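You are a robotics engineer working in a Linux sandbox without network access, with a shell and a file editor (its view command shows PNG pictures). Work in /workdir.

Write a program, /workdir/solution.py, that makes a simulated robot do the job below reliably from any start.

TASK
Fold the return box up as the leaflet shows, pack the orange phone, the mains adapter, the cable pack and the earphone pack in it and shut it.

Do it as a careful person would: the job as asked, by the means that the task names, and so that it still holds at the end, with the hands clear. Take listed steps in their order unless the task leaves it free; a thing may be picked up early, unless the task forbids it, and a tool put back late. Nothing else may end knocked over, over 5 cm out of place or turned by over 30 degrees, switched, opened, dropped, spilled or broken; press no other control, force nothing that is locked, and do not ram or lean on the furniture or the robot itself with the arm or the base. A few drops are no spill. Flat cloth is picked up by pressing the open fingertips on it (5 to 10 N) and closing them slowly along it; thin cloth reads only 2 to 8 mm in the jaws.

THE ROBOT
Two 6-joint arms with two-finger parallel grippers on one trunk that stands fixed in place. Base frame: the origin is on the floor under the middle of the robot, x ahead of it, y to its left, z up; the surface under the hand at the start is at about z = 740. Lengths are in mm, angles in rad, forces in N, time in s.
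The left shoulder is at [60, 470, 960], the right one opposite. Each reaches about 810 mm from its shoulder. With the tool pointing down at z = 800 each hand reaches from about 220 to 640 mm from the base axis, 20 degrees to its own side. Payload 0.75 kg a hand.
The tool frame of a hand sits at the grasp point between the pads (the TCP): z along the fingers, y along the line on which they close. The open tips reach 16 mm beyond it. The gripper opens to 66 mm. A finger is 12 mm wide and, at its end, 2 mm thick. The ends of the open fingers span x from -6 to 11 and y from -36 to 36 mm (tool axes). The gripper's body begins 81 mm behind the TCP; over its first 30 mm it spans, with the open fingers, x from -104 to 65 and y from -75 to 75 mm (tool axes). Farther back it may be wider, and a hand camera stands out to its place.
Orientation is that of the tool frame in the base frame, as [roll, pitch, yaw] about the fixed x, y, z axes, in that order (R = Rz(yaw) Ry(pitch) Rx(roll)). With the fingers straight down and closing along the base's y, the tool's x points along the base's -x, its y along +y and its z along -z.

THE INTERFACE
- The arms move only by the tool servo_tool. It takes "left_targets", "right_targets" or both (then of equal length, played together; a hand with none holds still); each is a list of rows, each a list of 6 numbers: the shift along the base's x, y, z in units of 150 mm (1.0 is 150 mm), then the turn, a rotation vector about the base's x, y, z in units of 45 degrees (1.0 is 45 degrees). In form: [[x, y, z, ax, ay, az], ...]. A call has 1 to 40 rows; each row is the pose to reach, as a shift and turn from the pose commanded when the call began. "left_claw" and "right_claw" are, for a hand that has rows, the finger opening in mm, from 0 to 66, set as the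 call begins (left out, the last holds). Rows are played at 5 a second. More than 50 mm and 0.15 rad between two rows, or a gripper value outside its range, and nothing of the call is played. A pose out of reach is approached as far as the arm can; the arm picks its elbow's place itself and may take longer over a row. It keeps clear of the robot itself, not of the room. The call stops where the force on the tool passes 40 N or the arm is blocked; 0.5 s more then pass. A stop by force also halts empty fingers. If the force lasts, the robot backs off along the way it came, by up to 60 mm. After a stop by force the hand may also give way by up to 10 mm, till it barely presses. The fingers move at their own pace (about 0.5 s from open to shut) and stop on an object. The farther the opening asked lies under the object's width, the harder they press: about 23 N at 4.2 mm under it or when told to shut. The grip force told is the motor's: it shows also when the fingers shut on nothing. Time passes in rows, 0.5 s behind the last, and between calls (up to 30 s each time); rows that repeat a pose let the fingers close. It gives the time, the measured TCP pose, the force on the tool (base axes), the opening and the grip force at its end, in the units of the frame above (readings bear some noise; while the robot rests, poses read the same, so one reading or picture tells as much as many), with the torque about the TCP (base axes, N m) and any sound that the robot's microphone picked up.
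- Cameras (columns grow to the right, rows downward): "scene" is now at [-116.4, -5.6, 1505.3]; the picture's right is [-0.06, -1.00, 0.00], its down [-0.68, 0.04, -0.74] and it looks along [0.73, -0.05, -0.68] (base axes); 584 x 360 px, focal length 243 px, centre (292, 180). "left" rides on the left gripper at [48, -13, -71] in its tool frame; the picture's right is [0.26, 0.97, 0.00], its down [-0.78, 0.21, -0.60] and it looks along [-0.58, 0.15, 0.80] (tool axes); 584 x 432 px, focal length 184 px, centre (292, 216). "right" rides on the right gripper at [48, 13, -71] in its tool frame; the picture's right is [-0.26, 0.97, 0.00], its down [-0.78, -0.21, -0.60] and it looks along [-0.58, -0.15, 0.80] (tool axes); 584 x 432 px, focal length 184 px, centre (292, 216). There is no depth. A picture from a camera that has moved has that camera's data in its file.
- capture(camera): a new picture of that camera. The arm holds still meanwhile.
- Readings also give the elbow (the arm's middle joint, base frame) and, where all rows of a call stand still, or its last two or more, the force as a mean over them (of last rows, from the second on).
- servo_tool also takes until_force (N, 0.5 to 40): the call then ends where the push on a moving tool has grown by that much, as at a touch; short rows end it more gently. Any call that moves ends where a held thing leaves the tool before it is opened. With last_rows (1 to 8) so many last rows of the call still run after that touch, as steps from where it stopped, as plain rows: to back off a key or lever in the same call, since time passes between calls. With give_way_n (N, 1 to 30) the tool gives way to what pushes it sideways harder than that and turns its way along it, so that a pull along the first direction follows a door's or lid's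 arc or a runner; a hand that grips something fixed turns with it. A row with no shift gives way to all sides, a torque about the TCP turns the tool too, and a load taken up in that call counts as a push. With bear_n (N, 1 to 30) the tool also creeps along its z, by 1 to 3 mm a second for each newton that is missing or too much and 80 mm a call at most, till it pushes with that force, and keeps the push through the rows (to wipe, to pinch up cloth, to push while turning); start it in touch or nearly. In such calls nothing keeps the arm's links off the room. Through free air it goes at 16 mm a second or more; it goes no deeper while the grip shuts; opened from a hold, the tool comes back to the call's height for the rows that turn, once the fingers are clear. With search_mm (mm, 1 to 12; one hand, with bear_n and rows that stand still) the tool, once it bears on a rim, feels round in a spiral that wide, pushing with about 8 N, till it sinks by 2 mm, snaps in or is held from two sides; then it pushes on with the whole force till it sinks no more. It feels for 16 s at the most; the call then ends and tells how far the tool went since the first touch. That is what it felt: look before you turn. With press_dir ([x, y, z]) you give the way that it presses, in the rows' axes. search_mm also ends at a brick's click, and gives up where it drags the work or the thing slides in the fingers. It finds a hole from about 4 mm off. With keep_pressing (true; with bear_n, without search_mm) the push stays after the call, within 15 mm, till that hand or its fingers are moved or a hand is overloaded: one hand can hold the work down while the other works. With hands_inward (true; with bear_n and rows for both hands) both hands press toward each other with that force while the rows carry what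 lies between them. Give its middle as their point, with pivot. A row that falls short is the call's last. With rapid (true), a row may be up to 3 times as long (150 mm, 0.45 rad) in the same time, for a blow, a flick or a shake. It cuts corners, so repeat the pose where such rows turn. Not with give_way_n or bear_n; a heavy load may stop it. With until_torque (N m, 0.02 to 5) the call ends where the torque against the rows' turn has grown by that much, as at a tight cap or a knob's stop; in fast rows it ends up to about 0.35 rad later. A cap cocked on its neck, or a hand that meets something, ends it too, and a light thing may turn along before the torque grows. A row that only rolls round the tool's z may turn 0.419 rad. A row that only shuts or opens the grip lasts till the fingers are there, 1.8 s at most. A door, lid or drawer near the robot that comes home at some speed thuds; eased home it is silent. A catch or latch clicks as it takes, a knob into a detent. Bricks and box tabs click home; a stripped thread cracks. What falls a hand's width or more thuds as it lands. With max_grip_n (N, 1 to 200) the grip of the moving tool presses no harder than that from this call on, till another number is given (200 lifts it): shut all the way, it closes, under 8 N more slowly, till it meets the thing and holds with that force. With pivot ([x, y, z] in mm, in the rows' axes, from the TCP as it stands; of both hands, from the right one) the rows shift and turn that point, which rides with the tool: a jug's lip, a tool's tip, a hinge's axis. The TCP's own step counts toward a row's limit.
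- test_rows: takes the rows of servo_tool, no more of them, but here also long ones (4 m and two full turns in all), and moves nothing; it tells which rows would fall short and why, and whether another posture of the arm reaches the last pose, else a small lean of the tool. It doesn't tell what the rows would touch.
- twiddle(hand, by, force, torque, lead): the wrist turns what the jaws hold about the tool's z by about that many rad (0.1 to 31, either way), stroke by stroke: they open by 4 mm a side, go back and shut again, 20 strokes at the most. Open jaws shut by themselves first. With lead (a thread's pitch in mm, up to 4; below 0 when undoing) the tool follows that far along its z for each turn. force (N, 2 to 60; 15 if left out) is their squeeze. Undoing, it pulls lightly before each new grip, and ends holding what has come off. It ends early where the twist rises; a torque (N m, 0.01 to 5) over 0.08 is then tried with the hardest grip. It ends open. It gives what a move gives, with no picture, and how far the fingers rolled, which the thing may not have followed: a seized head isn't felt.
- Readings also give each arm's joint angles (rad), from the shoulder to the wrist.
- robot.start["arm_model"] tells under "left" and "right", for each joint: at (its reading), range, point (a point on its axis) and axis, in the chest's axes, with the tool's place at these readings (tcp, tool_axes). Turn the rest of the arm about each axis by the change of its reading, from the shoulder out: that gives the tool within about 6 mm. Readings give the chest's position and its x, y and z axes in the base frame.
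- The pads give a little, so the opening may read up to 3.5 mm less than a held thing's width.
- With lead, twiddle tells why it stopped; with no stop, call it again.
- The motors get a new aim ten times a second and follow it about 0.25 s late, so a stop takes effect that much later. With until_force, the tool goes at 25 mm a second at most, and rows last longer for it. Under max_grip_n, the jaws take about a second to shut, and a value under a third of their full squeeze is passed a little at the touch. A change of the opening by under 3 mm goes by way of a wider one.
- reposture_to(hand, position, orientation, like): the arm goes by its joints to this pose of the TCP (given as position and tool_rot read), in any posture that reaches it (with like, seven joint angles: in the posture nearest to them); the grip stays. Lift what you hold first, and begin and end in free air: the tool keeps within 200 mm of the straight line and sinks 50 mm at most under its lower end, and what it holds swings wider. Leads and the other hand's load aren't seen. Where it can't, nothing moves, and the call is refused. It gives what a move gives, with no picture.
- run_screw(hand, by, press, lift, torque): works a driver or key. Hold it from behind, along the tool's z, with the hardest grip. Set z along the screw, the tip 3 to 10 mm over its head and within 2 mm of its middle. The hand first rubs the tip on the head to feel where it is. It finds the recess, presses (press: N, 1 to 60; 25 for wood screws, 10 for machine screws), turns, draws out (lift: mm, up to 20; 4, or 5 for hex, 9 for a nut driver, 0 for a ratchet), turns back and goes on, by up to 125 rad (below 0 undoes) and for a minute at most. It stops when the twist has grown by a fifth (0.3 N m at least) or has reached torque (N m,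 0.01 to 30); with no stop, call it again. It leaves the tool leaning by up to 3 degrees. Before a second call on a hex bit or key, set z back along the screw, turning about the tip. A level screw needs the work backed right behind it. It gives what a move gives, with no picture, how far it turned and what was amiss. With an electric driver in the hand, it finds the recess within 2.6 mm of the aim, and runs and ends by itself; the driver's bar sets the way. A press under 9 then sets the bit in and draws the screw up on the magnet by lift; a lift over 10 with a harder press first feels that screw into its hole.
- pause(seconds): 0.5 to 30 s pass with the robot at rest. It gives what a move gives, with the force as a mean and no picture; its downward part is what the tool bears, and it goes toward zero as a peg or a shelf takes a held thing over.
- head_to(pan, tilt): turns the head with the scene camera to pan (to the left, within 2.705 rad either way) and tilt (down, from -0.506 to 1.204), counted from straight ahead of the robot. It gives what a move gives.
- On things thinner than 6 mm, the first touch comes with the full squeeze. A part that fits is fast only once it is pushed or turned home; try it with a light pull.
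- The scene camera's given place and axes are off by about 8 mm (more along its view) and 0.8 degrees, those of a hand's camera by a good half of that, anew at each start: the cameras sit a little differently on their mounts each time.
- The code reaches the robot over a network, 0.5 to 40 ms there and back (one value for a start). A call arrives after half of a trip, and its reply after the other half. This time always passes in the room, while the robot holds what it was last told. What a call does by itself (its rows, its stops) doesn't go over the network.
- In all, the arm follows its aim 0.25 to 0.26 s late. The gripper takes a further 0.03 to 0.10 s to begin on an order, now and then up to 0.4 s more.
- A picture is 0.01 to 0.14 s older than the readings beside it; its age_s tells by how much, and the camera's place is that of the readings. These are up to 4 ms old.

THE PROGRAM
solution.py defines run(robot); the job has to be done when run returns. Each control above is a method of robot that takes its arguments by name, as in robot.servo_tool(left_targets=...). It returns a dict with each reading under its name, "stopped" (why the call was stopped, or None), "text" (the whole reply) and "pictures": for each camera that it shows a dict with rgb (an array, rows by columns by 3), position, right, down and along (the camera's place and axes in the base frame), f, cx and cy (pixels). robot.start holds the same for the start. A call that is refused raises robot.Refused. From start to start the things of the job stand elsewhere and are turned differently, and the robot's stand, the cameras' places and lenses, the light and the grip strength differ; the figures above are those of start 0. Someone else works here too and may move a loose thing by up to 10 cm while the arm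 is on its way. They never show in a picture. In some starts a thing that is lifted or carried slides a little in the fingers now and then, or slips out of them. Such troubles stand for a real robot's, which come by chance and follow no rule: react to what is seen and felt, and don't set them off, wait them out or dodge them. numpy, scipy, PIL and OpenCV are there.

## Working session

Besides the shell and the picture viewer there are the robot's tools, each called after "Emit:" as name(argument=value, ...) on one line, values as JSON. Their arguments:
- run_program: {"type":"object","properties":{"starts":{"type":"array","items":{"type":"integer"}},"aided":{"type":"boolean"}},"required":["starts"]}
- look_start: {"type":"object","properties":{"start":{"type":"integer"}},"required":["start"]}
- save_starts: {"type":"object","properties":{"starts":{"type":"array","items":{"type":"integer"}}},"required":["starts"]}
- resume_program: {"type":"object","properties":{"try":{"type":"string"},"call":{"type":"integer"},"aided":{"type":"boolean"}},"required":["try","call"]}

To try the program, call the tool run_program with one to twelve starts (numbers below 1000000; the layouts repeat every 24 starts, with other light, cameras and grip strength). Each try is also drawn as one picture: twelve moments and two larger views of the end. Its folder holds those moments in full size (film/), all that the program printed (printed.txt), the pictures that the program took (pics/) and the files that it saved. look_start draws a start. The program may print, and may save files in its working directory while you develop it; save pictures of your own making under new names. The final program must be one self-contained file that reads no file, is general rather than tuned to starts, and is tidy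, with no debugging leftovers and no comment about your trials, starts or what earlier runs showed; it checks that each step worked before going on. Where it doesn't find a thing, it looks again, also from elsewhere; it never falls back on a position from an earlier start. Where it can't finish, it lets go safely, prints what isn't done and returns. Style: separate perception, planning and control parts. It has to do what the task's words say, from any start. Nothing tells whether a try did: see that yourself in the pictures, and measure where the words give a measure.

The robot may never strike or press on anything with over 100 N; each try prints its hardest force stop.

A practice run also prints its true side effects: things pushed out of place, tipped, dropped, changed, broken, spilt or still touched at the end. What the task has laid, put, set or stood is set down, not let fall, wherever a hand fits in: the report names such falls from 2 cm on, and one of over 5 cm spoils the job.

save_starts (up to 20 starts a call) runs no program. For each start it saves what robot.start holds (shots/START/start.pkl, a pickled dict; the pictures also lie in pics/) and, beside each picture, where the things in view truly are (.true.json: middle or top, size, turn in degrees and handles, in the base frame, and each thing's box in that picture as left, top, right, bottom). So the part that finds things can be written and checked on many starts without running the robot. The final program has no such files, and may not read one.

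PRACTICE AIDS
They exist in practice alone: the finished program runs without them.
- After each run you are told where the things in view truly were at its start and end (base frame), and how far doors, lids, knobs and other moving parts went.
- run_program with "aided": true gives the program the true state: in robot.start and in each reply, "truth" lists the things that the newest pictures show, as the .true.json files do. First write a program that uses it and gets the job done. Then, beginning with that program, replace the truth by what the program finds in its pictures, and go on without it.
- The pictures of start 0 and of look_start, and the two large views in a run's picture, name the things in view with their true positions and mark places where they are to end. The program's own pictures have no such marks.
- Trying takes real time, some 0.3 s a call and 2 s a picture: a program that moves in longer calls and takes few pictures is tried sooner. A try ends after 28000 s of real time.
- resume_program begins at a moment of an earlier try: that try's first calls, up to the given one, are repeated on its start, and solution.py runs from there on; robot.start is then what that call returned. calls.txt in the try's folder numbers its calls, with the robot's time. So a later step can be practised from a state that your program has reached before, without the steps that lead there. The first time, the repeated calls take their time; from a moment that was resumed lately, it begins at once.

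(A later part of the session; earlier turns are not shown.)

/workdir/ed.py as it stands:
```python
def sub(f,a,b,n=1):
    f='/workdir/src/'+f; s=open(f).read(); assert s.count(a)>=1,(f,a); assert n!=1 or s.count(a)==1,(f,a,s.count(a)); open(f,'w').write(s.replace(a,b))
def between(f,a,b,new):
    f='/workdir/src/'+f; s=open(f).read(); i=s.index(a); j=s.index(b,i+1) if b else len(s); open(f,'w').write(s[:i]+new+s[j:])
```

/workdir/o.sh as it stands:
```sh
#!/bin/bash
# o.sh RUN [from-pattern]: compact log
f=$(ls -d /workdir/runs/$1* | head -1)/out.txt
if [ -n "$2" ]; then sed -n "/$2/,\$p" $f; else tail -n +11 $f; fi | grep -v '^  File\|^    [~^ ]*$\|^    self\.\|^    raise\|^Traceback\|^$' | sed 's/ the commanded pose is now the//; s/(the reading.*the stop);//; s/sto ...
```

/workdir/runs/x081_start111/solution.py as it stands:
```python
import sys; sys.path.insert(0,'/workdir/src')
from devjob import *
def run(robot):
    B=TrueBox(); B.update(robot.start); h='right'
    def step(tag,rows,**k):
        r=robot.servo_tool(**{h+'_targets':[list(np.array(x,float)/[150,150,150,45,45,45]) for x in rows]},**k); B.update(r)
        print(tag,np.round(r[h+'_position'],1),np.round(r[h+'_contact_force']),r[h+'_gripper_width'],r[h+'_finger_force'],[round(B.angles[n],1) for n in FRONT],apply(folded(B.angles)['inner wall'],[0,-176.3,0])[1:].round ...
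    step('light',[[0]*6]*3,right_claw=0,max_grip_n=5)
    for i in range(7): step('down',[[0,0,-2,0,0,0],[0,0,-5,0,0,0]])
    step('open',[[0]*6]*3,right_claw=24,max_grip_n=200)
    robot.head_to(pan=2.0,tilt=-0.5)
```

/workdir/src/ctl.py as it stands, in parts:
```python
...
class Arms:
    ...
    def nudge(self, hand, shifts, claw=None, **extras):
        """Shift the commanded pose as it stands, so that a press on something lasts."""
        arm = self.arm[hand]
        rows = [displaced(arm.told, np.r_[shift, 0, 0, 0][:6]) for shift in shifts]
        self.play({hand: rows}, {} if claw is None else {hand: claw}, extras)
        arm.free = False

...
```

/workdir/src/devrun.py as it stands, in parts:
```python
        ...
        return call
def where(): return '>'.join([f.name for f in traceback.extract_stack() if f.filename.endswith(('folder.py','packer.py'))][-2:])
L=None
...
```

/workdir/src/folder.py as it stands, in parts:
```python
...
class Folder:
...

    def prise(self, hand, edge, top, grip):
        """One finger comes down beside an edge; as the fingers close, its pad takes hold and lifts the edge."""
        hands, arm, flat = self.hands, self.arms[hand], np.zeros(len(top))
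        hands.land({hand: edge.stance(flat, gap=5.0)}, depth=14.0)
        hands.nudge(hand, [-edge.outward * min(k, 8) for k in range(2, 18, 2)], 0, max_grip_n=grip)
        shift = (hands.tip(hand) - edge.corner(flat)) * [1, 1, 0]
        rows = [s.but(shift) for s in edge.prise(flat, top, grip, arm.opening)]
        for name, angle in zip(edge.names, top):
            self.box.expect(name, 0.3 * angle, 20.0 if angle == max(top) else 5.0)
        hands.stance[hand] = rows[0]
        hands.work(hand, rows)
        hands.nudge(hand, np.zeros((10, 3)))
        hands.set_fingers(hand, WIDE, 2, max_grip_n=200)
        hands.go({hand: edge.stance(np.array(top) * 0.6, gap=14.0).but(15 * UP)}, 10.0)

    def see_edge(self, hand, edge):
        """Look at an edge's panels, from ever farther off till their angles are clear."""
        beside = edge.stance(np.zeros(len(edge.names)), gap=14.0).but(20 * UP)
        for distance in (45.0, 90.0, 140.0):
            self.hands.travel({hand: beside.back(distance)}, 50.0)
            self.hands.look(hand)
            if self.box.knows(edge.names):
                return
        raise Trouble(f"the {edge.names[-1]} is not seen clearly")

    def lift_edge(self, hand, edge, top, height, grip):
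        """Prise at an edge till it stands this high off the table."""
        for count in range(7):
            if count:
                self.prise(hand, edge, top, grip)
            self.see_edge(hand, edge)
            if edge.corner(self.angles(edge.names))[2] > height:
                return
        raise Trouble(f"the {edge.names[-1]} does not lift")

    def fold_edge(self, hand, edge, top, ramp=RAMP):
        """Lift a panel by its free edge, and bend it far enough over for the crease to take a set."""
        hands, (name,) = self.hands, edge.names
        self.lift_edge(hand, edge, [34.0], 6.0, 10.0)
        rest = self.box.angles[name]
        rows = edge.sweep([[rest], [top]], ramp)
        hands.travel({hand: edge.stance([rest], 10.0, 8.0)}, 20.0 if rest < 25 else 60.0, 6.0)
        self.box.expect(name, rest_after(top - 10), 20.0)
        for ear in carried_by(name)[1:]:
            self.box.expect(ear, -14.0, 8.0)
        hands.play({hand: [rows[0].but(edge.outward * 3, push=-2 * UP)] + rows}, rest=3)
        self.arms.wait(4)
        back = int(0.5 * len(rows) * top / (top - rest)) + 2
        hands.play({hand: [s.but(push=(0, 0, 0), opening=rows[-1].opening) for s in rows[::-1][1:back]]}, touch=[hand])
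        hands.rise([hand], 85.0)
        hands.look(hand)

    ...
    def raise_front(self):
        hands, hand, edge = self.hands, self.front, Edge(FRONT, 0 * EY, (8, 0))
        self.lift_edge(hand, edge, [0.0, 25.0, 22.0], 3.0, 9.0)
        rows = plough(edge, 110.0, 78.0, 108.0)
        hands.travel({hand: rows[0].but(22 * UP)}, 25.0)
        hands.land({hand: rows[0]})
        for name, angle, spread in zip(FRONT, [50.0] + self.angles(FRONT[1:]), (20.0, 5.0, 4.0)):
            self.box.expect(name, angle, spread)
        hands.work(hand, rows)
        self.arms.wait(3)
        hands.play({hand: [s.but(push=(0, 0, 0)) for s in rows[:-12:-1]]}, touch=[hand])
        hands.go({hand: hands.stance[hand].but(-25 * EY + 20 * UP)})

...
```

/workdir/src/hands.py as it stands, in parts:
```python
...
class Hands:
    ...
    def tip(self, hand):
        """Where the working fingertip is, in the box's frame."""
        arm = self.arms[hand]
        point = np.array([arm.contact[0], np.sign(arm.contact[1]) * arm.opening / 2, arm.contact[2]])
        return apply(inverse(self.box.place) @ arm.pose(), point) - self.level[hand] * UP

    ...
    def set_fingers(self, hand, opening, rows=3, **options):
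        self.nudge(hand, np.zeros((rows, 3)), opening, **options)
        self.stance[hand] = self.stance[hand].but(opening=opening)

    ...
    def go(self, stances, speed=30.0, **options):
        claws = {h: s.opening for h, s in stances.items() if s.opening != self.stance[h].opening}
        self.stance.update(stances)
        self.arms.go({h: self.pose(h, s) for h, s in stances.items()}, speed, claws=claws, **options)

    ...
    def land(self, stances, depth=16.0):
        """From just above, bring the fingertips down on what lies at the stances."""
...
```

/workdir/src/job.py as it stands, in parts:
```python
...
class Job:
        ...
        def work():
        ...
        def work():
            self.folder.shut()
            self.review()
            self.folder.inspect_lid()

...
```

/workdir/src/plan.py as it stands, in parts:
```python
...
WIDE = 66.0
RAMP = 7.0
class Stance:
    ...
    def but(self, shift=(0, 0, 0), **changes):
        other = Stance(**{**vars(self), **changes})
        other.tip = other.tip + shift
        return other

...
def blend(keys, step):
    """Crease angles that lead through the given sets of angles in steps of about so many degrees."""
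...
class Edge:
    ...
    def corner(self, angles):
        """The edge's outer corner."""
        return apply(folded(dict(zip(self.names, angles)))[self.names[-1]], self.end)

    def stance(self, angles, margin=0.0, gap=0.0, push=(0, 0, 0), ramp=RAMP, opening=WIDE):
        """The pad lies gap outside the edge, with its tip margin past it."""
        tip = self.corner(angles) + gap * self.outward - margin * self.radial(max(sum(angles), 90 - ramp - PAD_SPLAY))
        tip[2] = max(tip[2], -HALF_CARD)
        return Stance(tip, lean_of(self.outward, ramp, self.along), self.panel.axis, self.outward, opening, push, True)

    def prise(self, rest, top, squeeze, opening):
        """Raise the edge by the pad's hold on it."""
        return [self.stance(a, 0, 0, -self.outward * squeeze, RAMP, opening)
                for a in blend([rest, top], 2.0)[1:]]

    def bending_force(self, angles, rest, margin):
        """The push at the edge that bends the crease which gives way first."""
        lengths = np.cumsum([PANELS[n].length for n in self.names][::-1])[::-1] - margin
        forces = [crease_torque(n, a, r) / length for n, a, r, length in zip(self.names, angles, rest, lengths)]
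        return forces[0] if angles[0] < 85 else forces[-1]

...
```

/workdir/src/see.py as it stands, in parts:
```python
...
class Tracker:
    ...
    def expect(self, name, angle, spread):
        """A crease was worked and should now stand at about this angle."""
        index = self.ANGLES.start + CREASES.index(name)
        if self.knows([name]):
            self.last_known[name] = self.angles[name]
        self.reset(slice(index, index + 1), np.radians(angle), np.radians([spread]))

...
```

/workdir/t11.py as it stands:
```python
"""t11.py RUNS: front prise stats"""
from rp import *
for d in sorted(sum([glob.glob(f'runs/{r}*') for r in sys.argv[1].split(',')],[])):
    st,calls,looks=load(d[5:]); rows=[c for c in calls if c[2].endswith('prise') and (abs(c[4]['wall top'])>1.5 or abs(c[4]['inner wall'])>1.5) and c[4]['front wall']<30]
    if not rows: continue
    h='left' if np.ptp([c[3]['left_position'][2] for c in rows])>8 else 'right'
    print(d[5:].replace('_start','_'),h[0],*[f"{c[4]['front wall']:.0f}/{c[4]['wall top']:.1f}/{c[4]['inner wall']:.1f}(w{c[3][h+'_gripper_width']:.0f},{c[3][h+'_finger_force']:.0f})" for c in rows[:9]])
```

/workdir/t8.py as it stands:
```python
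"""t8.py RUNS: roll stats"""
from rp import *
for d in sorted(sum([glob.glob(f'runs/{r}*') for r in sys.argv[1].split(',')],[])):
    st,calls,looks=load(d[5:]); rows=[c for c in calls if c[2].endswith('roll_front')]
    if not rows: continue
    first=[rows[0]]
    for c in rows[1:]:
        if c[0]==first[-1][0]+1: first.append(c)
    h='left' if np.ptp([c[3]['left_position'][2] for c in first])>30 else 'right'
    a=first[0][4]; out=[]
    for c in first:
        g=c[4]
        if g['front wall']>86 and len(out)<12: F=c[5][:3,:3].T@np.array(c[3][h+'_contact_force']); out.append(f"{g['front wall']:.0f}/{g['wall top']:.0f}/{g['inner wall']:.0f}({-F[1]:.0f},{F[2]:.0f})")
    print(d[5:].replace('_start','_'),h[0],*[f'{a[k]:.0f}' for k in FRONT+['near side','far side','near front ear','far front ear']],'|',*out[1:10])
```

```bash
cd /workdir && cat ed.py && python - <<'E'
from ed import *
between('folder.py','    def prise(self, hand, edge, top, grip):','    def see_edge(','''    def prise(self, hand, edge, top, grips):
        """One finger comes down beside an edge; as the fingers close, its pad takes hold and lifts the edge."""
        hands, arm, flat = self.hands, self.arms[hand], np.zeros(len(top))
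        hands.land({hand: edge.stance(flat, gap=5.0)}, depth=14.0)
        hands.nudge(hand, [-edge.outward * min(k, 8) for k in range(2, 18, 2)], 0, max_grip_n=grips[0])
        shift = (hands.tip(hand) - edge.corner(flat)) * [1, 1, 0]
        rows = [s.but(shift) for s in edge.prise(top, grips, arm.opening)]
        for name, angle in zip(edge.names, top):
            self.box.expect(name, 0.3 * angle, 20.0 if angle == max(top) else 5.0)
        hands.stance[hand] = rows[0]
        hands.work(hand, rows[:8])
        if grips[1] != grips[0]:
            hands.nudge(hand, np.zeros((1, 3)), 0, max_grip_n=grips[1])
        hands.work(hand, rows[8:])
        hands.nudge(hand, np.zeros((10, 3)))
        hands.set_fingers(hand, WIDE, 2, max_grip_n=200)
        hands.go({hand: edge.stance(np.array(top) * 0.6, gap=14.0).but(15 * UP)}, 10.0)

''')
sub('folder.py','def lift_edge(self, hand, edge, top, height, grip):','def lift_edge(self, hand, edge, top, height, grips):')
sub('folder.py','self.prise(hand, edge, top, grip)\n','self.prise(hand, edge, top, grips)\n')
sub('folder.py','[34.0], 6.0, 10.0)','[34.0], 6.0, (10.0, 10.0))')
sub('folder.py','[0.0, 25.0, 22.0], 3.0, 9.0)','[0.0, 25.0, 22.0], 3.0, (9.0, 4.0))')
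between('plan.py','    def prise(self, rest, top, squeeze, opening):','    def bending_force','''    def prise(self, top, squeezes, opening):
        """Raise the flat edge by the pad's hold on it, with one squeeze to begin with and another to go on."""
        return [self.stance(a, 0, 0, -self.outward * np.interp(row, [7, 11], squeezes), RAMP, opening)
                for row, a in enumerate(blend([np.zeros(len(top)), top], 2.0)[1:])]

''')
E
cat dev_solution.py; sed -i "s/make()/make('fold_front')/" solution.py; cat solution.py; echo "084_start131 fold_ears" > from.txt; grep "== fold_ears" runs/084_start131*/out.txt runs/084_start137*/out.txt runs/083_start123*/out.txt
```

```text
def sub(f,a,b,n=1):
    f='/workdir/src/'+f; s=open(f).read(); assert s.count(a)>=1,(f,a); assert n!=1 or s.count(a)==1,(f,a,s.count(a)); open(f,'w').write(s.replace(a,b))
def between(f,a,b,new):
    f='/workdir/src/'+f; s=open(f).read(); i=s.index(a); j=s.index(b,i+1) if b else len(s); open(f,'w').write(s[:i]+new+s[j:])
import sys; sys.path.insert(0,'/workdir/src')
import devrun
run=devrun.make()
import sys; sys.path.insert(0,'/workdir/src')
import devrun
run=devrun.make('fold_front')
runs/084_start131/out.txt:== fold_ears call 259 clock 389 [424 -15 177.7] NS85? NFE86? NBE88? FS84? FFE85? FBE90?
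runs/084_start137/out.txt:== fold_ears call 253 clock 395 [420 -7 177.8] NS85? NFE86 NBE89? FS85? FFE87? FBE90?
runs/083_start123/out.txt:== fold_ears call 284 clock 442 [406 -7 178.0] NS85? NFE86? NBE89? FS85? FFE87? FBE90?
```

Emit:
resume_program(try="084_start131", call=259, aided=true)

```text
start 131: the program ran to its end; ended at 1121 s after 580 calls; force stops 0; side effects: none; picture: runs/085_start131/film.png
truly, at the start (base frame, mm): return box middle [390.0, 16.0, 741.0], turned 173.0 degrees; orange phone middle [579.0, 305.0, 748.0], turned -56.0 degrees; return box inside top [390.0, 15.0, 743.0], turned 173.0 degrees; mains adapter middle [341.0, 317.0, 751.0], turned 19.0 degrees; cable pack middle [651.0, -335.0, 750.0], turned -58.0 degrees; earphone pack middle [342.0, -376.0, 749.0], turned 55.0 degrees; return box lid middle [368.0, -175.0, 741.0], turned to -0.0 degrees (shut 90.0, open 0.0); return box lid flap middle [357.0, -263.0, 741.0], turned to 0.0 degrees (shut 90.0, open 0.0); return box left lid wing middle [480.0, -191.0, 741.0], turned to 0.0 degrees (shut 90.0, open 0.0); return box back wall middle [378.0, -82.0, 741.0], turned to -0.0 degrees (shut 90.0, open 0.0); return box inner wall middle [408.0, 169.0, 741.0], turned to -0.0 degrees (shut 90.0, open 0.0); return box wall top middle [405.0, 142.0, 741.0], turned to -0.0 degrees (shut 90.0, open 0.0); return box right lid wing middle [255.0, -164.0, 741.0], turned to 0.0 degrees (shut 90.0, open 0.0); return box front wall middle [401.0, 115.0, 741.0], turned to -0.0 degrees (shut 90.0, open 0.0); return box left back ear middle [501.0, -95.0, 741.0], turned to 0.0 degrees (shut 90.0, open 0.0); return box right front ear middle [279.0, 130.0, 741.0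], turned to -0.0 degrees (shut 90.0, open 0.0)
truly, at the end (base frame, mm): return box middle [455.0, -41.0, 741.0], turned 159.0 degrees; orange phone middle [579.0, 305.0, 748.0], turned -56.0 degrees; return box inside top [455.0, -43.0, 743.0], turned 159.0 degrees; cable pack middle [651.0, -335.0, 750.0], turned -58.0 degrees; earphone pack middle [342.0, -376.0, 749.0], turned 55.0 degrees; return box lid flap middle [354.0, -304.0, 742.0], turned to 0.0 degrees (shut 90.0, open 0.0); return box lid middle [386.0, -221.0, 742.0], turned to -0.2 degrees (shut 90.0, open 0.0); return box right lid wing middle [280.0, -183.0, 742.0], turned to 0.1 degrees (shut 90.0, open 0.0); return box back wall middle [420.0, -133.0, 742.0], turned to 0.1 degrees (shut 90.0, open 0.0); return box left back ear middle [499.0, -134.0, 769.0], turned to 89.5 degrees (shut 90.0, open 0.0); return box right back ear middle [361.0, -82.0, 768.0], turned to 87.8 degrees (shut 90.0, open 0.0); return box right front ear middle [414.0, 53.0, 769.0], turned to 85.0 degrees (shut 90.0, open 0.0); return box inner wall middle [511.0, 103.0, 742.0], turned to -0.5 degrees (shut 90.0, open 0.0)
truly, parts that move: return box lid turns from 90 (shut) to 0 (open) degrees: -0 at the start, -0.4 to 0.1 on the way, -0.2 at the end; return box lid flap turns from 90 (shut) to 0 (open) degrees: 0 at the start, 0 to 0.1 on the way, 0 at the end; return box left lid wing turns from 90 (shut) to 0 (open) degrees: 0 at the start, 0 to 0.1 on the way, 0 at the end; return box back wall turns from 90 (shut) to 0 (open) degrees: -0 at the start, -0.9 to 2.2 on the way, 0.1 at the end; return box inner wall turns from 90 (shut) to 0 (open) degrees: -0 at the start, -0.6 to 12.1 on the way, -0.5 at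 the end; return box wall top turns from 90 (shut) to 0 (open) degrees: -0 at the start, -0.6 to 13 on the way, -0.6 at the end; return box right lid wing turns from 90 (shut) to 0 (open) degrees: 0 at the start, 0 to 0.1 on the way, 0.1 at the end; return box front wall turns from 90 (shut) to 0 (open) degrees: -0 at the start, -0.1 to 12.5 on the way, 0.6 at the end
```

```bash
cd /workdir && python tr.py 085 273 312 left FW WT IW | cut -c1-130; ./o.sh 085 "lock the" | head -20
```

```text
273 prise -6,-115,13 -6,-180,4 w66 F -2,1,4 0/0/-0 t-176.3,0.6 b424,-16
274 prise -5,-116,9 -5,-181,1 w66 F 0,-1,4 0/0/-0 t-176.3,0.6 b424,-16
275 prise -5,-116,8 -5,-181,-0 w66 F -2,1,4 0/0/-0 t-176.3,0.6 b424,-16
276 prise -5,-116,8 -5,-181,-1 w66 F 1,0,8 0/0/-0 t-176.3,0.6 b424,-16
277 prise -5,-116,8 -5,-181,-1 w66 F 1,-2,11 0/0/-0 t-176.3,0.6 b424,-16
278 prise -6,-128,4 -6,-175,-1 w47 F 12,-18,15 0/0/-0 t-176.3,0.6 b424,-16
279 prise -6,-132,6 -5,-175,0 w44 F -9,-6,-9 0/0/-0 t-176.3,1.0 b424,-17
280 prise -6,-132,12 -5,-175,7 w43 F 1,-18,-7 3/1/1 t-176.0,7.7 b424,-17
281 prise -7,-127,16 -6,-175,9 w48 F -3,-10,-6 3/2/2 t-175.7,9.9 b424,-17
282 prise -6,-125,23 -6,-174,17 w50 F -0,-8,-7 6/4/4 t-174.5,17.9 b424,-17
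283 prise -6,-123,29 -6,-172,22 w50 F -1,-8,-6 8/6/5 t-173.2,23.1 b424,-17
284 prise -7,-121,35 -6,-170,28 w50 F 2,-11,-6 8/9/8 t-171.1,28.8 b424,-17
285 prise -7,-118,41 -6,-168,34 w50 F 2,-12,-4 9/12/11 t-168.0,34.9 b424,-17
286 prise -7,-117,42 -6,-167,36 w50 F 2,-11,-4 9/13/12 t-167.3,36.3 b424,-18
287 prise -1,-98,46 0,-164,36 w66 F -1,0,-5 0/-0/-0 t-176.3,0.0 b424,-18
288 prise -2,-121,45 -2,-187,37 w66 F -10,10,-4 0/-0/-0 t-176.3,0.0 b424,-18
289 see_edge -3,-121,57 -2,-187,49 w66 F 1,-0,-6 0/-0/-0 t-176.3,0.0 b424,-17
290 see_edge 4,-133,72 4,-198,64 w66 F -9,8,-4 0/-0/-0 t-176.3,0.0 b424,-17
292 prise -5,-115,14 -4,-181,6 w66 F 8,-7,4 0/-0/-0 t-176.3,0.0 b424,-17
293 prise -5,-115,12 -5,-181,4 w66 F 6,-6,5 0/-0/-0 t-176.3,0.0 b424,-17
294 prise -5,-115,11 -5,-181,3 w66 F 6,-4,4 0/-0/-0 t-176.3,0.0 b424,-17
295 prise -5,-115,8 -5,-180,0 w66 F 7,-7,4 0/-0/-0 t-176.3,0.0 b424,-17
296 prise -5,-114,7 -5,-180,-1 w66 F 9,-9,6 0/-0/-0 t-176.3,0.0 b424,-17
297 prise -5,-114,7 -5,-179,-1 w66 F 7,-6,7 0/-0/-0 t-176.3,0.0 b424,-17
298 prise -6,-114,7 -6,-179,-1 w66 F 5,-4,10 0/-0/-0 t-176.3,0.0 b424,-17
299 prise -7,-126,4 -7,-176,-1 w50 F 13,-17,15 0/-0/-0 t-176.3,0.0 b425,-18
300 prise -8,-129,6 -6,-175,0 w47 F -7,-9,-8 1/-0/-0 t-176.3,0.6 b425,-18
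301 prise -8,-129,13 -7,-175,7 w46 F -1,-15,-8 3/1/1 t-176.0,7.3 b425,-18
302 prise -9,-125,16 -7,-175,9 w51 F 0,-14,-7 3/2/2 t-175.8,9.7 b425,-18
303 prise -8,-121,25 -6,-173,18 w52 F -1,-6,-7 6/4/4 t-174.5,17.9 b425,-18
304 prise -8,-120,29 -6,-172,23 w53 F 1,-9,-6 7/6/5 t-173.3,22.4 b425,-18
305 prise -8,-118,34 -6,-171,27 w53 F 0,-10,-6 8/8/8 t-171.4,27.9 b425,-18
306 prise -3,-109,46 -2,-145,40 w36 F -2,0,-6 0/-0/-0 t-176.3,0.3 b425,-19
307 prise -4,-125,45 w1 F -4,3,-4 0/-0/-0 t-176.3,0.3 b425,-18
308 prise -5,-93,51 -3,-158,41 w66 F -4,3,-4 0/-0/-0 t-176.3,0.3 b425,-18
309 prise -2,-120,46 -1,-185,37 w66 F -10,8,-4 0/-0/-0 t-176.3,0.3 b425,-18
310 see_edge -3,-120,56 -2,-185,48 w66 F 2,-0,-6 0/-0/-0 t-176.3,0.3 b426,-18
311 see_edge 5,-130,72 6,-196,63 w66 F -9,9,-5 0/-0/-0 t-176.3,0.3 b426,-18
- lock the front wall @259
  271l 28/1.00 e-7,2,-0.0 NS85:85 NFE86:84 NBE88?:89 FS84:88 FFE85:86 FBE90:89 see_edge
  291l 29/1.00 e-7,2,0.2 see_edge
  312l 30/0.97 e-7,1,0.1 see_edge
  333l 29/1.00 e-7,2,0.3 see_edge
  355l 28/1.00 e-7,1,0.2 see_edge
  376l 28/1.00 e-7,2,0.1 see_edge
  397l 30/0.97 e-7,1,0.1 IW-1:3~4 FFE85:90 see_edge
  !! lock the front wall: the inner wall does not lift
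  405s 260/0.99 e-9,2,-0.1 
- lock the front wall @405
  418l 29/0.97 e-7,1,-0.0 see_edge
  439l 28/1.00 e-7,1,0.2 see_edge
  460l 29/0.97 e-7,1,0.2 see_edge
  481l 29/0.97 e-7,1,0.1 see_edge
  502l 28/0.96 e-7,1,0.2 see_edge
  523l 29/0.97 e-7,1,0.2 see_edge
  544l 28/1.00 e-7,1,0.3 see_edge
  !! lock the front wall: the inner wall does not lift
  552s 257/0.99 e-9,2,-0.3 
```

```bash
cd /workdir && python - <<'E'
from ed import *
between('folder.py','    def prise(self, hand, edge, top, grips):','    def see_edge(','''    def prise(self, hand, edge, top, grip):
        """One finger comes down beside an edge; as the fingers close, its pad takes hold and lifts the edge.

        A run of panels buckles under the squeeze. It is lifted briskly, so that it does so at the crease nearer the base.
        """
        hands, arm, flat = self.hands, self.arms[hand], np.zeros(len(top))
        hands.land({hand: edge.stance(flat, gap=5.0)}, depth=14.0)
        hands.nudge(hand, [-edge.outward * min(k, 8) for k in range(2, 18, 2)], 0, max_grip_n=grip)
        shift = (hands.tip(hand) - edge.corner(flat)) * [1, 1, 0]
        rows, stride = [s.but(shift) for s in edge.prise(top, grip, arm.opening)], len(top)
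        for name, angle in zip(edge.names, top):
            self.box.expect(name, 0.3 * angle, 20.0 if angle == max(top) else 5.0)
        hands.stance[hand] = rows[0]
        hands.work(hand, rows[:8])
        hands.work(hand, rows[:7:-stride][::-1], 4 * stride)
        hands.nudge(hand, np.zeros((10, 3)))
        hands.set_fingers(hand, WIDE, 2, max_grip_n=200)
        hands.go({hand: edge.stance(np.array(top) * 0.6, gap=14.0).but(15 * UP)}, 10.0)

''')
sub('folder.py','def lift_edge(self, hand, edge, top, height, grips):','def lift_edge(self, hand, edge, top, height, grip):')
sub('folder.py','self.prise(hand, edge, top, grips)\n','self.prise(hand, edge, top, grip)\n')
sub('folder.py','[34.0], 6.0, (10.0, 10.0))','[34.0], 6.0, 10.0)')
sub('folder.py','[0.0, 25.0, 22.0], 3.0, (9.0, 4.0))','[0.0, 34.0, 20.0], 3.0, 9.0)')
between('plan.py','    def prise(self, top, squeezes, opening):','    def bending_force','''    def prise(self, top, squeeze, opening):
        """Raise the flat edge by the pad's hold on it."""
        return [self.stance(a, 0, 0, -self.outward * squeeze, RAMP, opening) for a in blend([np.zeros(len(top)), top], 2.0)[1:]]

''')
E
```

```text
(no output)
```

Emit:
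resume_program(try="084_start131", call=259, aided=true)

```text
start 131: the program ran to its end; ended at 517 s after 103 calls; force stops 0; side effects: none; picture: runs/086_start131/film.png
truly, at the start (base frame, mm): return box middle [390.0, 16.0, 741.0], turned 173.0 degrees; orange phone middle [579.0, 305.0, 748.0], turned -56.0 degrees; return box inside top [390.0, 15.0, 743.0], turned 173.0 degrees; mains adapter middle [341.0, 317.0, 751.0], turned 19.0 degrees; cable pack middle [651.0, -335.0, 750.0], turned -58.0 degrees; earphone pack middle [342.0, -376.0, 749.0], turned 55.0 degrees; return box lid middle [368.0, -175.0, 741.0], turned to -0.0 degrees (shut 90.0, open 0.0); return box lid flap middle [357.0, -263.0, 741.0], turned to 0.0 degrees (shut 90.0, open 0.0); return box left lid wing middle [480.0, -191.0, 741.0], turned to 0.0 degrees (shut 90.0, open 0.0); return box back wall middle [378.0, -82.0, 741.0], turned to -0.0 degrees (shut 90.0, open 0.0); return box inner wall middle [408.0, 169.0, 741.0], turned to -0.0 degrees (shut 90.0, open 0.0); return box wall top middle [405.0, 142.0, 741.0], turned to -0.0 degrees (shut 90.0, open 0.0); return box right lid wing middle [255.0, -164.0, 741.0], turned to 0.0 degrees (shut 90.0, open 0.0); return box front wall middle [401.0, 115.0, 741.0], turned to -0.0 degrees (shut 90.0, open 0.0); return box left back ear middle [501.0, -95.0, 741.0], turned to 0.0 degrees (shut 90.0, open 0.0); return box right front ear middle [279.0, 130.0, 741.0], turned to -0.0 degrees (shut 90.0, open 0.0)
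truly, at the end (base frame, mm): return box middle [427.0, -17.0, 741.0], turned 178.0 degrees; orange phone middle [579.0, 305.0, 748.0], turned -56.0 degrees; return box inside top [427.0, -19.0, 743.0], turned 178.0 degrees; mains adapter middle [341.0, 317.0, 751.0], turned 19.0 degrees; cable pack middle [651.0, -335.0, 750.0], turned -58.0 degrees; earphone pack middle [342.0, -376.0, 749.0], turned 55.0 degrees; return box lid flap middle [415.0, -298.0, 742.0], turned to 0.0 degrees (shut 90.0, open 0.0); return box right lid wing middle [306.0, -207.0, 742.0], turned to 0.1 degrees (shut 90.0, open 0.0); return box lid middle [419.0, -209.0, 742.0], turned to 0.0 degrees (shut 90.0, open 0.0); return box left lid wing middle [532.0, -217.0, 742.0], turned to 0.1 degrees (shut 90.0, open 0.0); return box back wall middle [423.0, -116.0, 741.0], turned to -0.0 degrees (shut 90.0, open 0.0); return box right back ear middle [352.0, -85.0, 767.0], turned to 88.3 degrees (shut 90.0, open 0.0); return box wall top middle [430.0, 54.0, 791.0], turned to 81.8 degrees (shut 90.0, open 0.0); return box right front ear middle [360.0, 57.0, 767.0], turned to 89.6 degrees (shut 90.0, open 0.0); return box left back ear middle [496.0, -91.0, 767.0], turned to 90.0 degrees (shut 90.0, open 0.0); return box front wall middle [430.0, 57.0, 766.0], turned to 89.5 degrees (shut 90.0, open 0.0)
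truly, parts that move: return box lid turns from 90 (shut) to 0 (open) degrees: -0 at the start, -0.2 to -0 on the way, 0 at the end; return box lid flap turns from 90 (shut) to 0 (open) degrees: 0 at the start, 0 to 0 on the way, 0 at the end; return box left lid wing turns from 90 (shut) to 0 (open) degrees: 0 at the start, 0 to 0.1 on the way, 0.1 at the end; return box back wall turns from 90 (shut) to 0 (open) degrees: -0 at the start, -0 to 0.4 on the way, -0 at the end; return box inner wall turns from 90 (shut) to 0 (open) degrees: -0 at the start, -0.1 to 110.1 on the way, 97.3 at the end; return box wall top turns from 90 (shut) to 0 (open) degrees: -0 at the start, -0 to 89.4 on the way, 81.8 at the end; return box right lid wing turns from 90 (shut) to 0 (open) degrees: 0 at the start, 0 to 0.1 on the way, 0.1 at the end; return box front wall turns from 90 (shut) to 0 (open) degrees: -0 at the start, -0 to 91.7 on the way, 89.5 at the end
```

```bash
cd /workdir && python t11.py 086; python t8.py 086; ./o.sh 086 "lock the" | head -20; echo "084_start137 fold_ears" > from.txt
```

```text
086_131 l 4/2.3/1.8(w47,7) 14/42.2/24.1(w29,2) 16/58.8/23.0(w6,8) 11/40.9/14.1(w66,0) 3/27.6/9.8(w66,0)
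086_131 l 47 28 10 85 83 86 85 | 88/47/15(7,7) 91/52/15(12,6) 92/53/16(13,6) 92/52/17(11,5) 92/57/19(11,6) 92/58/24(13,7) 92/57/31(13,10) 92/57/34(13,14) 92/57/36(12,15)
- lock the front wall @259
  272l 28/0.96 e-7,2,0.0 NS85:85 NFE86:84 NBE88:89 FS84:88 FFE85:87 FBE90:89 see_edge
  289l 27/1.00 e-7,1,0.1 FW3:3 WT28:30 IW10:6~3 see_edge
  311l 124/0.96 e-8,3,0.0 FW47:50 fold_front
  !356 heard click, click fold_front>seat_tabs
  361s 332/0.89 e-10,4,-0.2 FW90?:90 WT82:86 IW97?:98 NS89?:88 NFE90?:87 FS89?:93 FFE90?:88 
== fold_front call 361 clock 514 [427 -17 177.6] FW90? WT82 IW97? NS89? NFE90? NBE88 FS89? FFE90? FBE90?
END [427 -17 177.6] FW90? WT82 IW97? NS89? NFE90? NBE88 FS89? FFE90? FBE90?
END ora[-138. -328.    6.] mai[ 100. -330.   10.] cab[-237.  308.    8.] ear[ 70. 362.   8.]
```

Emit:
resume_program(try="084_start137", call=253, aided=true)

```text
start 137: the program ran to its end; ended at 659 s after 202 calls; force stops 1, the hardest at 40 N; side effects: none; picture: runs/087_start137/film.png
truly, at the start (base frame, mm): return box middle [438.0, -52.0, 741.0], turned -179.0 degrees; orange phone middle [459.0, 386.0, 748.0], turned 0.0 degrees; return box inside top [438.0, -54.0, 743.0], turned -179.0 degrees; mains adapter middle [450.0, 195.0, 751.0], turned 27.0 degrees; cable pack middle [666.0, -358.0, 750.0], turned -104.0 degrees; earphone pack middle [326.0, -403.0, 749.0], turned -54.0 degrees; return box right front ear middle [312.0, 46.0, 741.0], turned to -0.0 degrees (shut 90.0, open 0.0); return box wall top middle [435.0, 75.0, 741.0], turned to -0.0 degrees (shut 90.0, open 0.0); return box inner wall middle [435.0, 102.0, 741.0], turned to -0.0 degrees (shut 90.0, open 0.0); return box front wall middle [436.0,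 47.0, 741.0], turned to -0.0 degrees (shut 90.0, open 0.0); return box right side middle [314.0, -54.0, 741.0], turned to 0.0 degrees (shut 90.0, open 0.0); return box right back ear middle [316.0, -153.0, 741.0], turned to 0.0 degrees (shut 90.0, open 0.0); return box right lid wing middle [329.0, -249.0, 741.0], turned to 0.0 degrees (shut 90.0, open 0.0); return box back wall middle [440.0, -151.0, 741.0], turned to -0.0 degrees (shut 90.0, open 0.0); return box left front ear middle [559.0, 51.0, 741.0], turned to -0.0 degrees (shut 90.0, open 0.0); return box lid middle [442.0, -244.0, 741.0], turned to 0.0 degrees (shut 90.0, open 0.0)
truly, at the end (base frame, mm): return box middle [424.0, -4.0, 741.0], turned 178.0 degrees; orange phone middle [459.0, 386.0, 748.0], turned 0.0 degrees; return box inside top [424.0, -6.0, 743.0], turned 178.0 degrees; mains adapter middle [503.0, 284.0, 751.0], turned 28.0 degrees; cable pack middle [666.0, -358.0, 750.0], turned -104.0 degrees; earphone pack middle [326.0, -403.0, 749.0], turned -54.0 degrees; return box lid flap middle [415.0, -285.0, 742.0], turned to 0.2 degrees (shut 90.0, open 0.0); return box right lid wing middle [304.0, -195.0, 742.0], turned to 0.1 degrees (shut 90.0, open 0.0); return box lid middle [418.0, -196.0, 742.0], turned to -0.0 degrees (shut 90.0, open 0.0); return box left lid wing middle [531.0, -203.0, 742.0], turned to 0.1 degrees (shut 90.0, open 0.0); return box wall top middle [426.0, 67.0, 791.0], turned to 84.4 degrees (shut 90.0, open 0.0); return box back wall middle [421.0, -103.0, 742.0], turned to 0.0 degrees (shut 90.0, open 0.0); return box front wall middle [426.0, 70.0, 766.0], turned to 89.4 degrees (shut 90.0, open 0.0); return box inner wall middle [426.0, 63.0, 767.0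], turned to 94.7 degrees (shut 90.0, open 0.0); return box left back ear middle [493.0, -77.0, 766.0], turned to 90.3 degrees (shut 90.0, open 0.0)
truly, parts that move: return box right front ear turns from 90 (shut) to 0 (open) degrees: -0 at the start, -27.9 to 148.4 on the way, 89.6 at the end; return box wall top turns from 90 (shut) to 0 (open) degrees: -0 at the start, -0 to 86.8 on the way, 84.4 at the end; return box inner wall turns from 90 (shut) to 0 (open) degrees: -0 at the start, -0 to 109.2 on the way, 94.7 at the end; return box front wall turns from 90 (shut) to 0 (open) degrees: -0 at the start, -0.1 to 91.7 on the way, 89.4 at the end; return box right side turns from 90 (shut) to 0 (open) degrees: 0 at the start, 0 to 146.7 on the way, 89 at the end; return box right back ear turns from 90 (shut) to 0 (open) degrees: 0 at the start, -27.9 to 153.8 on the way, 88.5 at the end; return box right lid wing turns from 90 (shut) to 0 (open) degrees: 0 at the start, 0 to 0.1 on the way, 0.1 at the end; return box back wall turns from 90 (shut) to 0 (open) degrees: -0 at the start, -0.7 to 1.7 on the way, 0 at the end
```

```bash
cd /workdir && python t11.py 087; python t8.py 087; ./o.sh 087 "lock the" | head -20
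```

```text
087_137 l 4/2.4/1.9(w52,8) 14/39.7/22.7(w38,2) 16/61.3/22.5(w7,7) 10/42.0/13.7(w66,0) 2/27.6/9.3(w66,0)
087_137 l 45 28 10 84 84 86 87 | 88/40/12(9,6) 88/44/13(8,7) 90/46/13(7,7) 91/52/14(11,7) 92/57/15(13,7) 92/54/16(11,5) 92/58/18(11,5) 92/61/20(8,6) 91/62/24(10,7)
- lock the front wall @253
  266l 29/1.00 e-1,4,-0.3 NS85:85 NFE86:84 NBE89:88 FS85:88 FFE87:88 FBE90:90 see_edge
  282l 30/0.97 e-1,4,-0.1 WT28:30~3 IW9:6~3 see_edge
  306l 121/0.96 e-1,3,-0.1 FW45:45 fold_front
  !341 STOP row 1 (left hand): the held thing left the tool;  fold_front>roll_front
  !345 STOP row 1 (left hand): the held thing left the tool;  fold_front>roll_front
  361s 276/0.99 e0,3,-0.5 WT49:47~4 IW64:67~3 
- lock the front wall @361
  373l 111/0.95 e-1,3,-0.2 fold_front
  !402 STOP row 1 (left hand): the held thing left the tool;  fold_front>roll_front
  !404 STOP row 1 (left hand): the held thing left the tool;  fold_front>roll_front
  !409 STOP row 1 (left hand): the held thing left the tool;  fold_front>roll_front
  !414 STOP row 1 (left hand): the force on the tool passed its limit at 40 N (the readings fold_front>seat_tabs
  !! lock the front wall: row 1 (left hand): the force on the tool passed its limit at 40 N  measured one
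  422s 303/0.79 e-1,5,-0.8 FW90?:102 WT74:37~6 IW105?:59~28 NS88?:87 NFE90:87 FS88?:93 
- lock the front wall @422
  439l 74/1.00 e-1,2,0.1 fold_front
  !449 heard click, click fold_front>seat_tabs
  454s 331/0.90 e-1,4,-0.5 FW89?:90 WT84:86 IW95?:98 
== fold_front call 454 clock 655 [424 -4 178.1] FW89? WT84 IW95? NS89? NFE90 NBE88? FS89? FFE87? FBE90?
```

```bash
cd /workdir && python tr.py 087 325 358 left FW WT IW | cut -c1-130; echo; python tr.py 087 396 420 left FW WT IW | cut -c1-130; echo;  python tr.py 086 335 358 left FW WT IW | cut -c1-130
```

```text
325 roll_front 0,-38,62 0,-85,39 w52 F 9,-11,5 92/58/18 t-21.6,62.9 b422,-8
326 roll_front 0,-34,60 -0,-81,37 w52 F 5,-8,6 92/61/20 t-20.6,58.0 b422,-8
327 roll_front -0,-33,57 -1,-77,37 w48 F 9,-10,7 91/62/24 t-20.3,54.5 b422,-8
328 roll_front -0,-33,53 -1,-75,37 w44 F 10,-10,10 91/64/28 t-20.4,50.0 b422,-8
329 roll_front -0,-34,50 -1,-76,35 w44 F 10,-10,13 91/58/41 t-21.3,44.9 b422,-8
330 roll_front 0,-38,39 -0,-81,27 w44 F 7,-8,5 89/67/53 t-28.0,29.4 b422,-8
331 roll_front 4,-40,33 3,-79,24 w41 F 10,-8,6 87/75/54 t-32.6,24.0 b422,-8
332 roll_front 3,-41,29 2,-76,23 w36 F 10,-9,5 87/78/57 t-34.9,20.2 b422,-8
333 roll_front 3,-42,28 2,-78,23 w36 F 13,-8,4 87/78/59 t-36.4,18.4 b422,-8
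334 roll_front 3,-46,26 2,-78,23 w32 F 14,-9,5 88/79/65 t-40.3,14.5 b422,-8
335 roll_front 2,-49,24 2,-77,23 w28 F 13,-9,4 88/80/70 t-44.3,11.3 b422,-8
336 roll_front -1,-44,23 -1,-76,24 w32 F 6,-6,6 88/80/65 t-41.4,13.3 b422,-8
337 roll_front -0,-45,17 -0,-76,18 w32 F 9,-9,5 88/83/68 t-44.8,10.4 b422,-8
338 roll_front -1,-44,11 -1,-76,12 w32 F 2,1,5 88/87/67 t-46.4,9.0 b422,-8
339 roll_front 0,-46,5 0,-77,7 w32 F 3,-1,4 88/86/68 t-47.5,8.4 b422,-8
340 roll_front 1,-49,4 0,-75,5 w27 F -7,8,5 88/87/72 t-50.6,6.8 b422,-8
341 roll_front 0,-53,4 0,-75,6 w22 F 8,-9,0 88/74/91 t-55.3,6.7 b422,-7
342 roll_front -0,-53,4 -1,-75,6 w22 F -8,9,-5 88/74/90 t-55.1,6.8 b422,-7
343 roll_front 0,-60,5 0,-78,6 w18 F -11,12,-4 90/70/107 t-65.0,5.2 b422,-8
344 roll_front 1,-63,6 1,-78,7 w15 F -16,18,-7 90/70/107 t-65.0,5.2 b422,-8
345 roll_front 2,-65,8 1,-75,9 w10 F 8,-8,-2 90/71/109 t-67.2,5.0 b421,-6
346 roll_front 2,-65,9 2,-75,10 w10 F -12,14,-8 90/71/109 t-67.5,5.0 b421,-6
347 roll_front 3,-65,12 3,-75,13 w10 F -6,9,-10 90/71/109 t-67.5,5.0 b421,-6
348 seat_tabs 4,-66,13 3,-75,13 w9 F -15,18,-4 90/71/109 t-67.5,5.0 b421,-6
349 seat_tabs 4,-66,13 3,-75,14 w9 F -14,18,-4 90/71/109 t-67.5,5.0 b421,-6
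350 seat_tabs 3,-65,10 3,-74,11 w9 F 11,-12,22 90/75/105 t-67.4,4.5 b421,-6
351 seat_tabs 5,-60,4 5,-83,5 w23 F 7,-8,19 90/68/106 t-62.5,5.7 b421,-6
352 seat_tabs 2,-60,61 2,-83,61 w24 F 2,-2,-6 52/49/64 t-57.8,57.7 b421,-6
353 seat_tabs -2,-67,65 w0 F 12,-13,1 52/49/64 t-57.8,57.7 b421,-6
354 seat_tabs 2,-70,68 w0 F 2,-1,-6 49/49/64 t-61.0,58.4 b421,-6
355 seat_tabs 0,-72,69 w0 F 9,-10,1 49/49/64 t-61.0,58.4 b421,-6
356 seat_tabs -3,-72,67 w0 F 2,-2,-6 45/49/64 t-65.0,59.2 b421,-6
357  -1,-72,100 w0 F 2,-2,-7 45/49/64 t-65.0,59.2 b421,-6
358  1,-70,101 w0 F -1,0,-6 45/49/64 t-65.0,59.3 b422,-5

396 roll_front -0,-43,25 -0,-82,19 w40 F 12,-10,3 87/58/84 t-40.3,18.0 b424,-5
397 roll_front -1,-44,20 -1,-80,16 w36 F 11,-10,4 88/63/85 t-43.7,14.2 b424,-5
398 roll_front -0,-46,15 -0,-79,14 w32 F 11,-11,4 88/65/89 t-47.8,11.1 b424,-5
399 roll_front 0,-47,15 0,-79,17 w32 F 13,-12,2 88/66/89 t-48.2,10.8 b424,-5
400 roll_front -0,-46,8 -0,-78,10 w32 F 12,-11,4 88/65/90 t-48.4,10.8 b424,-5
401 roll_front -0,-45,5 -1,-77,6 w32 F 7,-5,4 88/65/89 t-47.4,11.4 b424,-5
402 roll_front -0,-50,4 -1,-76,5 w26 F 6,-8,-0 88/65/95 t-51.8,9.2 b424,-5
403 roll_front -1,-50,4 -1,-76,5 w26 F 5,-4,8 88/65/95 t-51.7,9.2 b424,-5
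404 roll_front -0,-53,4 -0,-77,5 w25 F 7,-8,-0 89/65/98 t-54.5,8.1 b424,-5
405 roll_front -1,-61,4 -1,-75,5 w14 F -12,12,0 90/69/106 t-63.3,5.5 b424,-5
406 roll_front -1,-59,4 -1,-75,5 w16 F -13,13,-5 89/69/103 t-60.8,5.9 b424,-5
407 roll_front 0,-62,5 0,-75,5 w14 F -15,18,-6 90/70/106 t-63.8,5.3 b424,-5
408 roll_front 0,-64,5 0,-75,6 w11 F -16,21,-5 90/70/109 t-66.1,5.2 b424,-4
409 roll_front 2,-65,11 2,-75,12 w10 F 8,-10,-1 90/71/109 t-67.2,5.0 b423,-3
410 roll_front 2,-65,13 2,-75,13 w10 F -15,20,-9 90/71/109 t-67.5,5.0 b423,-3
411 seat_tabs 2,-66,13 2,-74,14 w9 F -14,19,-3 90/71/109 t-67.5,5.0 b423,-3
412 seat_tabs 2,-66,14 2,-75,14 w9 F -14,17,-3 90/71/109 t-67.5,5.0 b423,-3
413 seat_tabs 1,-66,8 1,-74,9 w9 F -3,2,22 90/74/106 t-67.5,4.5 b423,-4
414 seat_tabs 2,-61,4 2,-84,5 w23 F -5,4,6 90/74/105 t-66.4,4.6 b423,-4
415  2,-62,4 2,-82,5 w20 F 2,-2,1 90/74/105 t-66.4,4.6 b423,-4
416  4,-59,45 4,-79,46 w20 F 2,-2,-6 90/74/105 t-66.4,4.6 b423,-3
417  4,-58,46 4,-78,47 w20 F 0,-1,-6 90/74/105 t-66.4,4.6 b423,-3
418  4,-58,47 3,-78,48 w20 F -1,-1,-6 90/74/105 t-66.4,4.6 b423,-3
419  3,-58,100 2,-78,101 w20 F 2,-1,-7 90/74/105 t-66.4,4.6 b423,-3
420  103,-397,230 105,-463,231 w66 F -9,2,1 90/74/105 t-66.4,4.6 b423,-4

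335 roll_front -2,-36,47 -2,-75,37 w41 F 6,-9,13 91/54/47 t-21.9,43.4 b427,-18
336 roll_front 4,-40,29 4,-80,21 w41 F 5,-4,5 87/75/60 t-35.2,20.4 b427,-18
337 roll_front 6,-44,24 6,-80,19 w36 F 9,-8,6 88/79/64 t-40.0,14.7 b427,-18
338 roll_front 6,-45,23 5,-77,20 w32 F 11,-8,5 88/80/66 t-42.0,12.9 b427,-18
339 roll_front 4,-47,22 4,-76,20 w29 F 14,-9,4 88/80/69 t-44.1,11.3 b427,-18
340 roll_front 1,-43,22 1,-76,23 w32 F 12,-11,4 88/80/65 t-41.1,13.7 b427,-18
341 roll_front -1,-43,16 -1,-76,17 w32 F 12,-11,5 88/83/67 t-44.3,10.8 b427,-18
342 roll_front -1,-44,10 -1,-77,12 w32 F 9,-10,5 88/87/68 t-47.7,8.3 b427,-18
343 roll_front -1,-45,5 -1,-78,7 w32 F -4,6,5 88/89/68 t-49.4,7.0 b427,-18
344 roll_front 0,-48,3 0,-73,4 w26 F -7,9,3 89/89/71 t-51.5,6.1 b427,-18
345 roll_front 0,-50,3 0,-73,4 w24 F -15,19,-7 89/88/74 t-53.4,5.5 b427,-18
346 roll_front 0,-53,3 0,-73,4 w20 F -14,19,-9 89/81/86 t-56.6,5.5 b427,-18
347 roll_front 0,-64,5 0,-73,5 w8 F -3,6,-10 90/70/110 t-67.5,5.0 b426,-18
348 roll_front 0,-63,13 0,-74,13 w11 F -14,17,-8 90/70/109 t-66.1,5.2 b426,-18
349 roll_front 1,-63,15 1,-74,16 w12 F -2,6,-9 90/70/109 t-66.1,5.2 b426,-18
350 seat_tabs 1,-63,16 1,-72,16 w9 F -14,19,-2 90/71/110 t-67.5,5.0 b426,-17
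351 seat_tabs 1,-64,16 1,-73,16 w9 F -3,6,-4 90/71/109 t-67.4,5.0 b426,-17
352 seat_tabs 3,-64,1 3,-73,2 w9 F -3,4,10 90/79/102 t-67.5,4.1 b426,-17
353 seat_tabs 3,-59,2 3,-83,3 w24 F 5,-6,1 90/78/101 t-66.4,4.2 b426,-18
354 seat_tabs -1,-57,66 -2,-81,66 w24 F 1,-1,-7 90/78/101 t-66.4,4.2 b426,-18
355 seat_tabs -1,-66,66 w0 F 12,-14,0 90/78/101 t-66.4,4.2 b426,-18
356 seat_tabs -1,-67,67 w0 F -1,2,-6 90/82/97 t-66.4,3.8 b426,-18
357  -1,-66,99 w0 F 0,-0,-6 90/82/97 t-66.4,3.8 b426,-18
358  0,-65,100 w0 F -1,-1,-5 90/82/97 t-66.4,3.8 b427,-17
```

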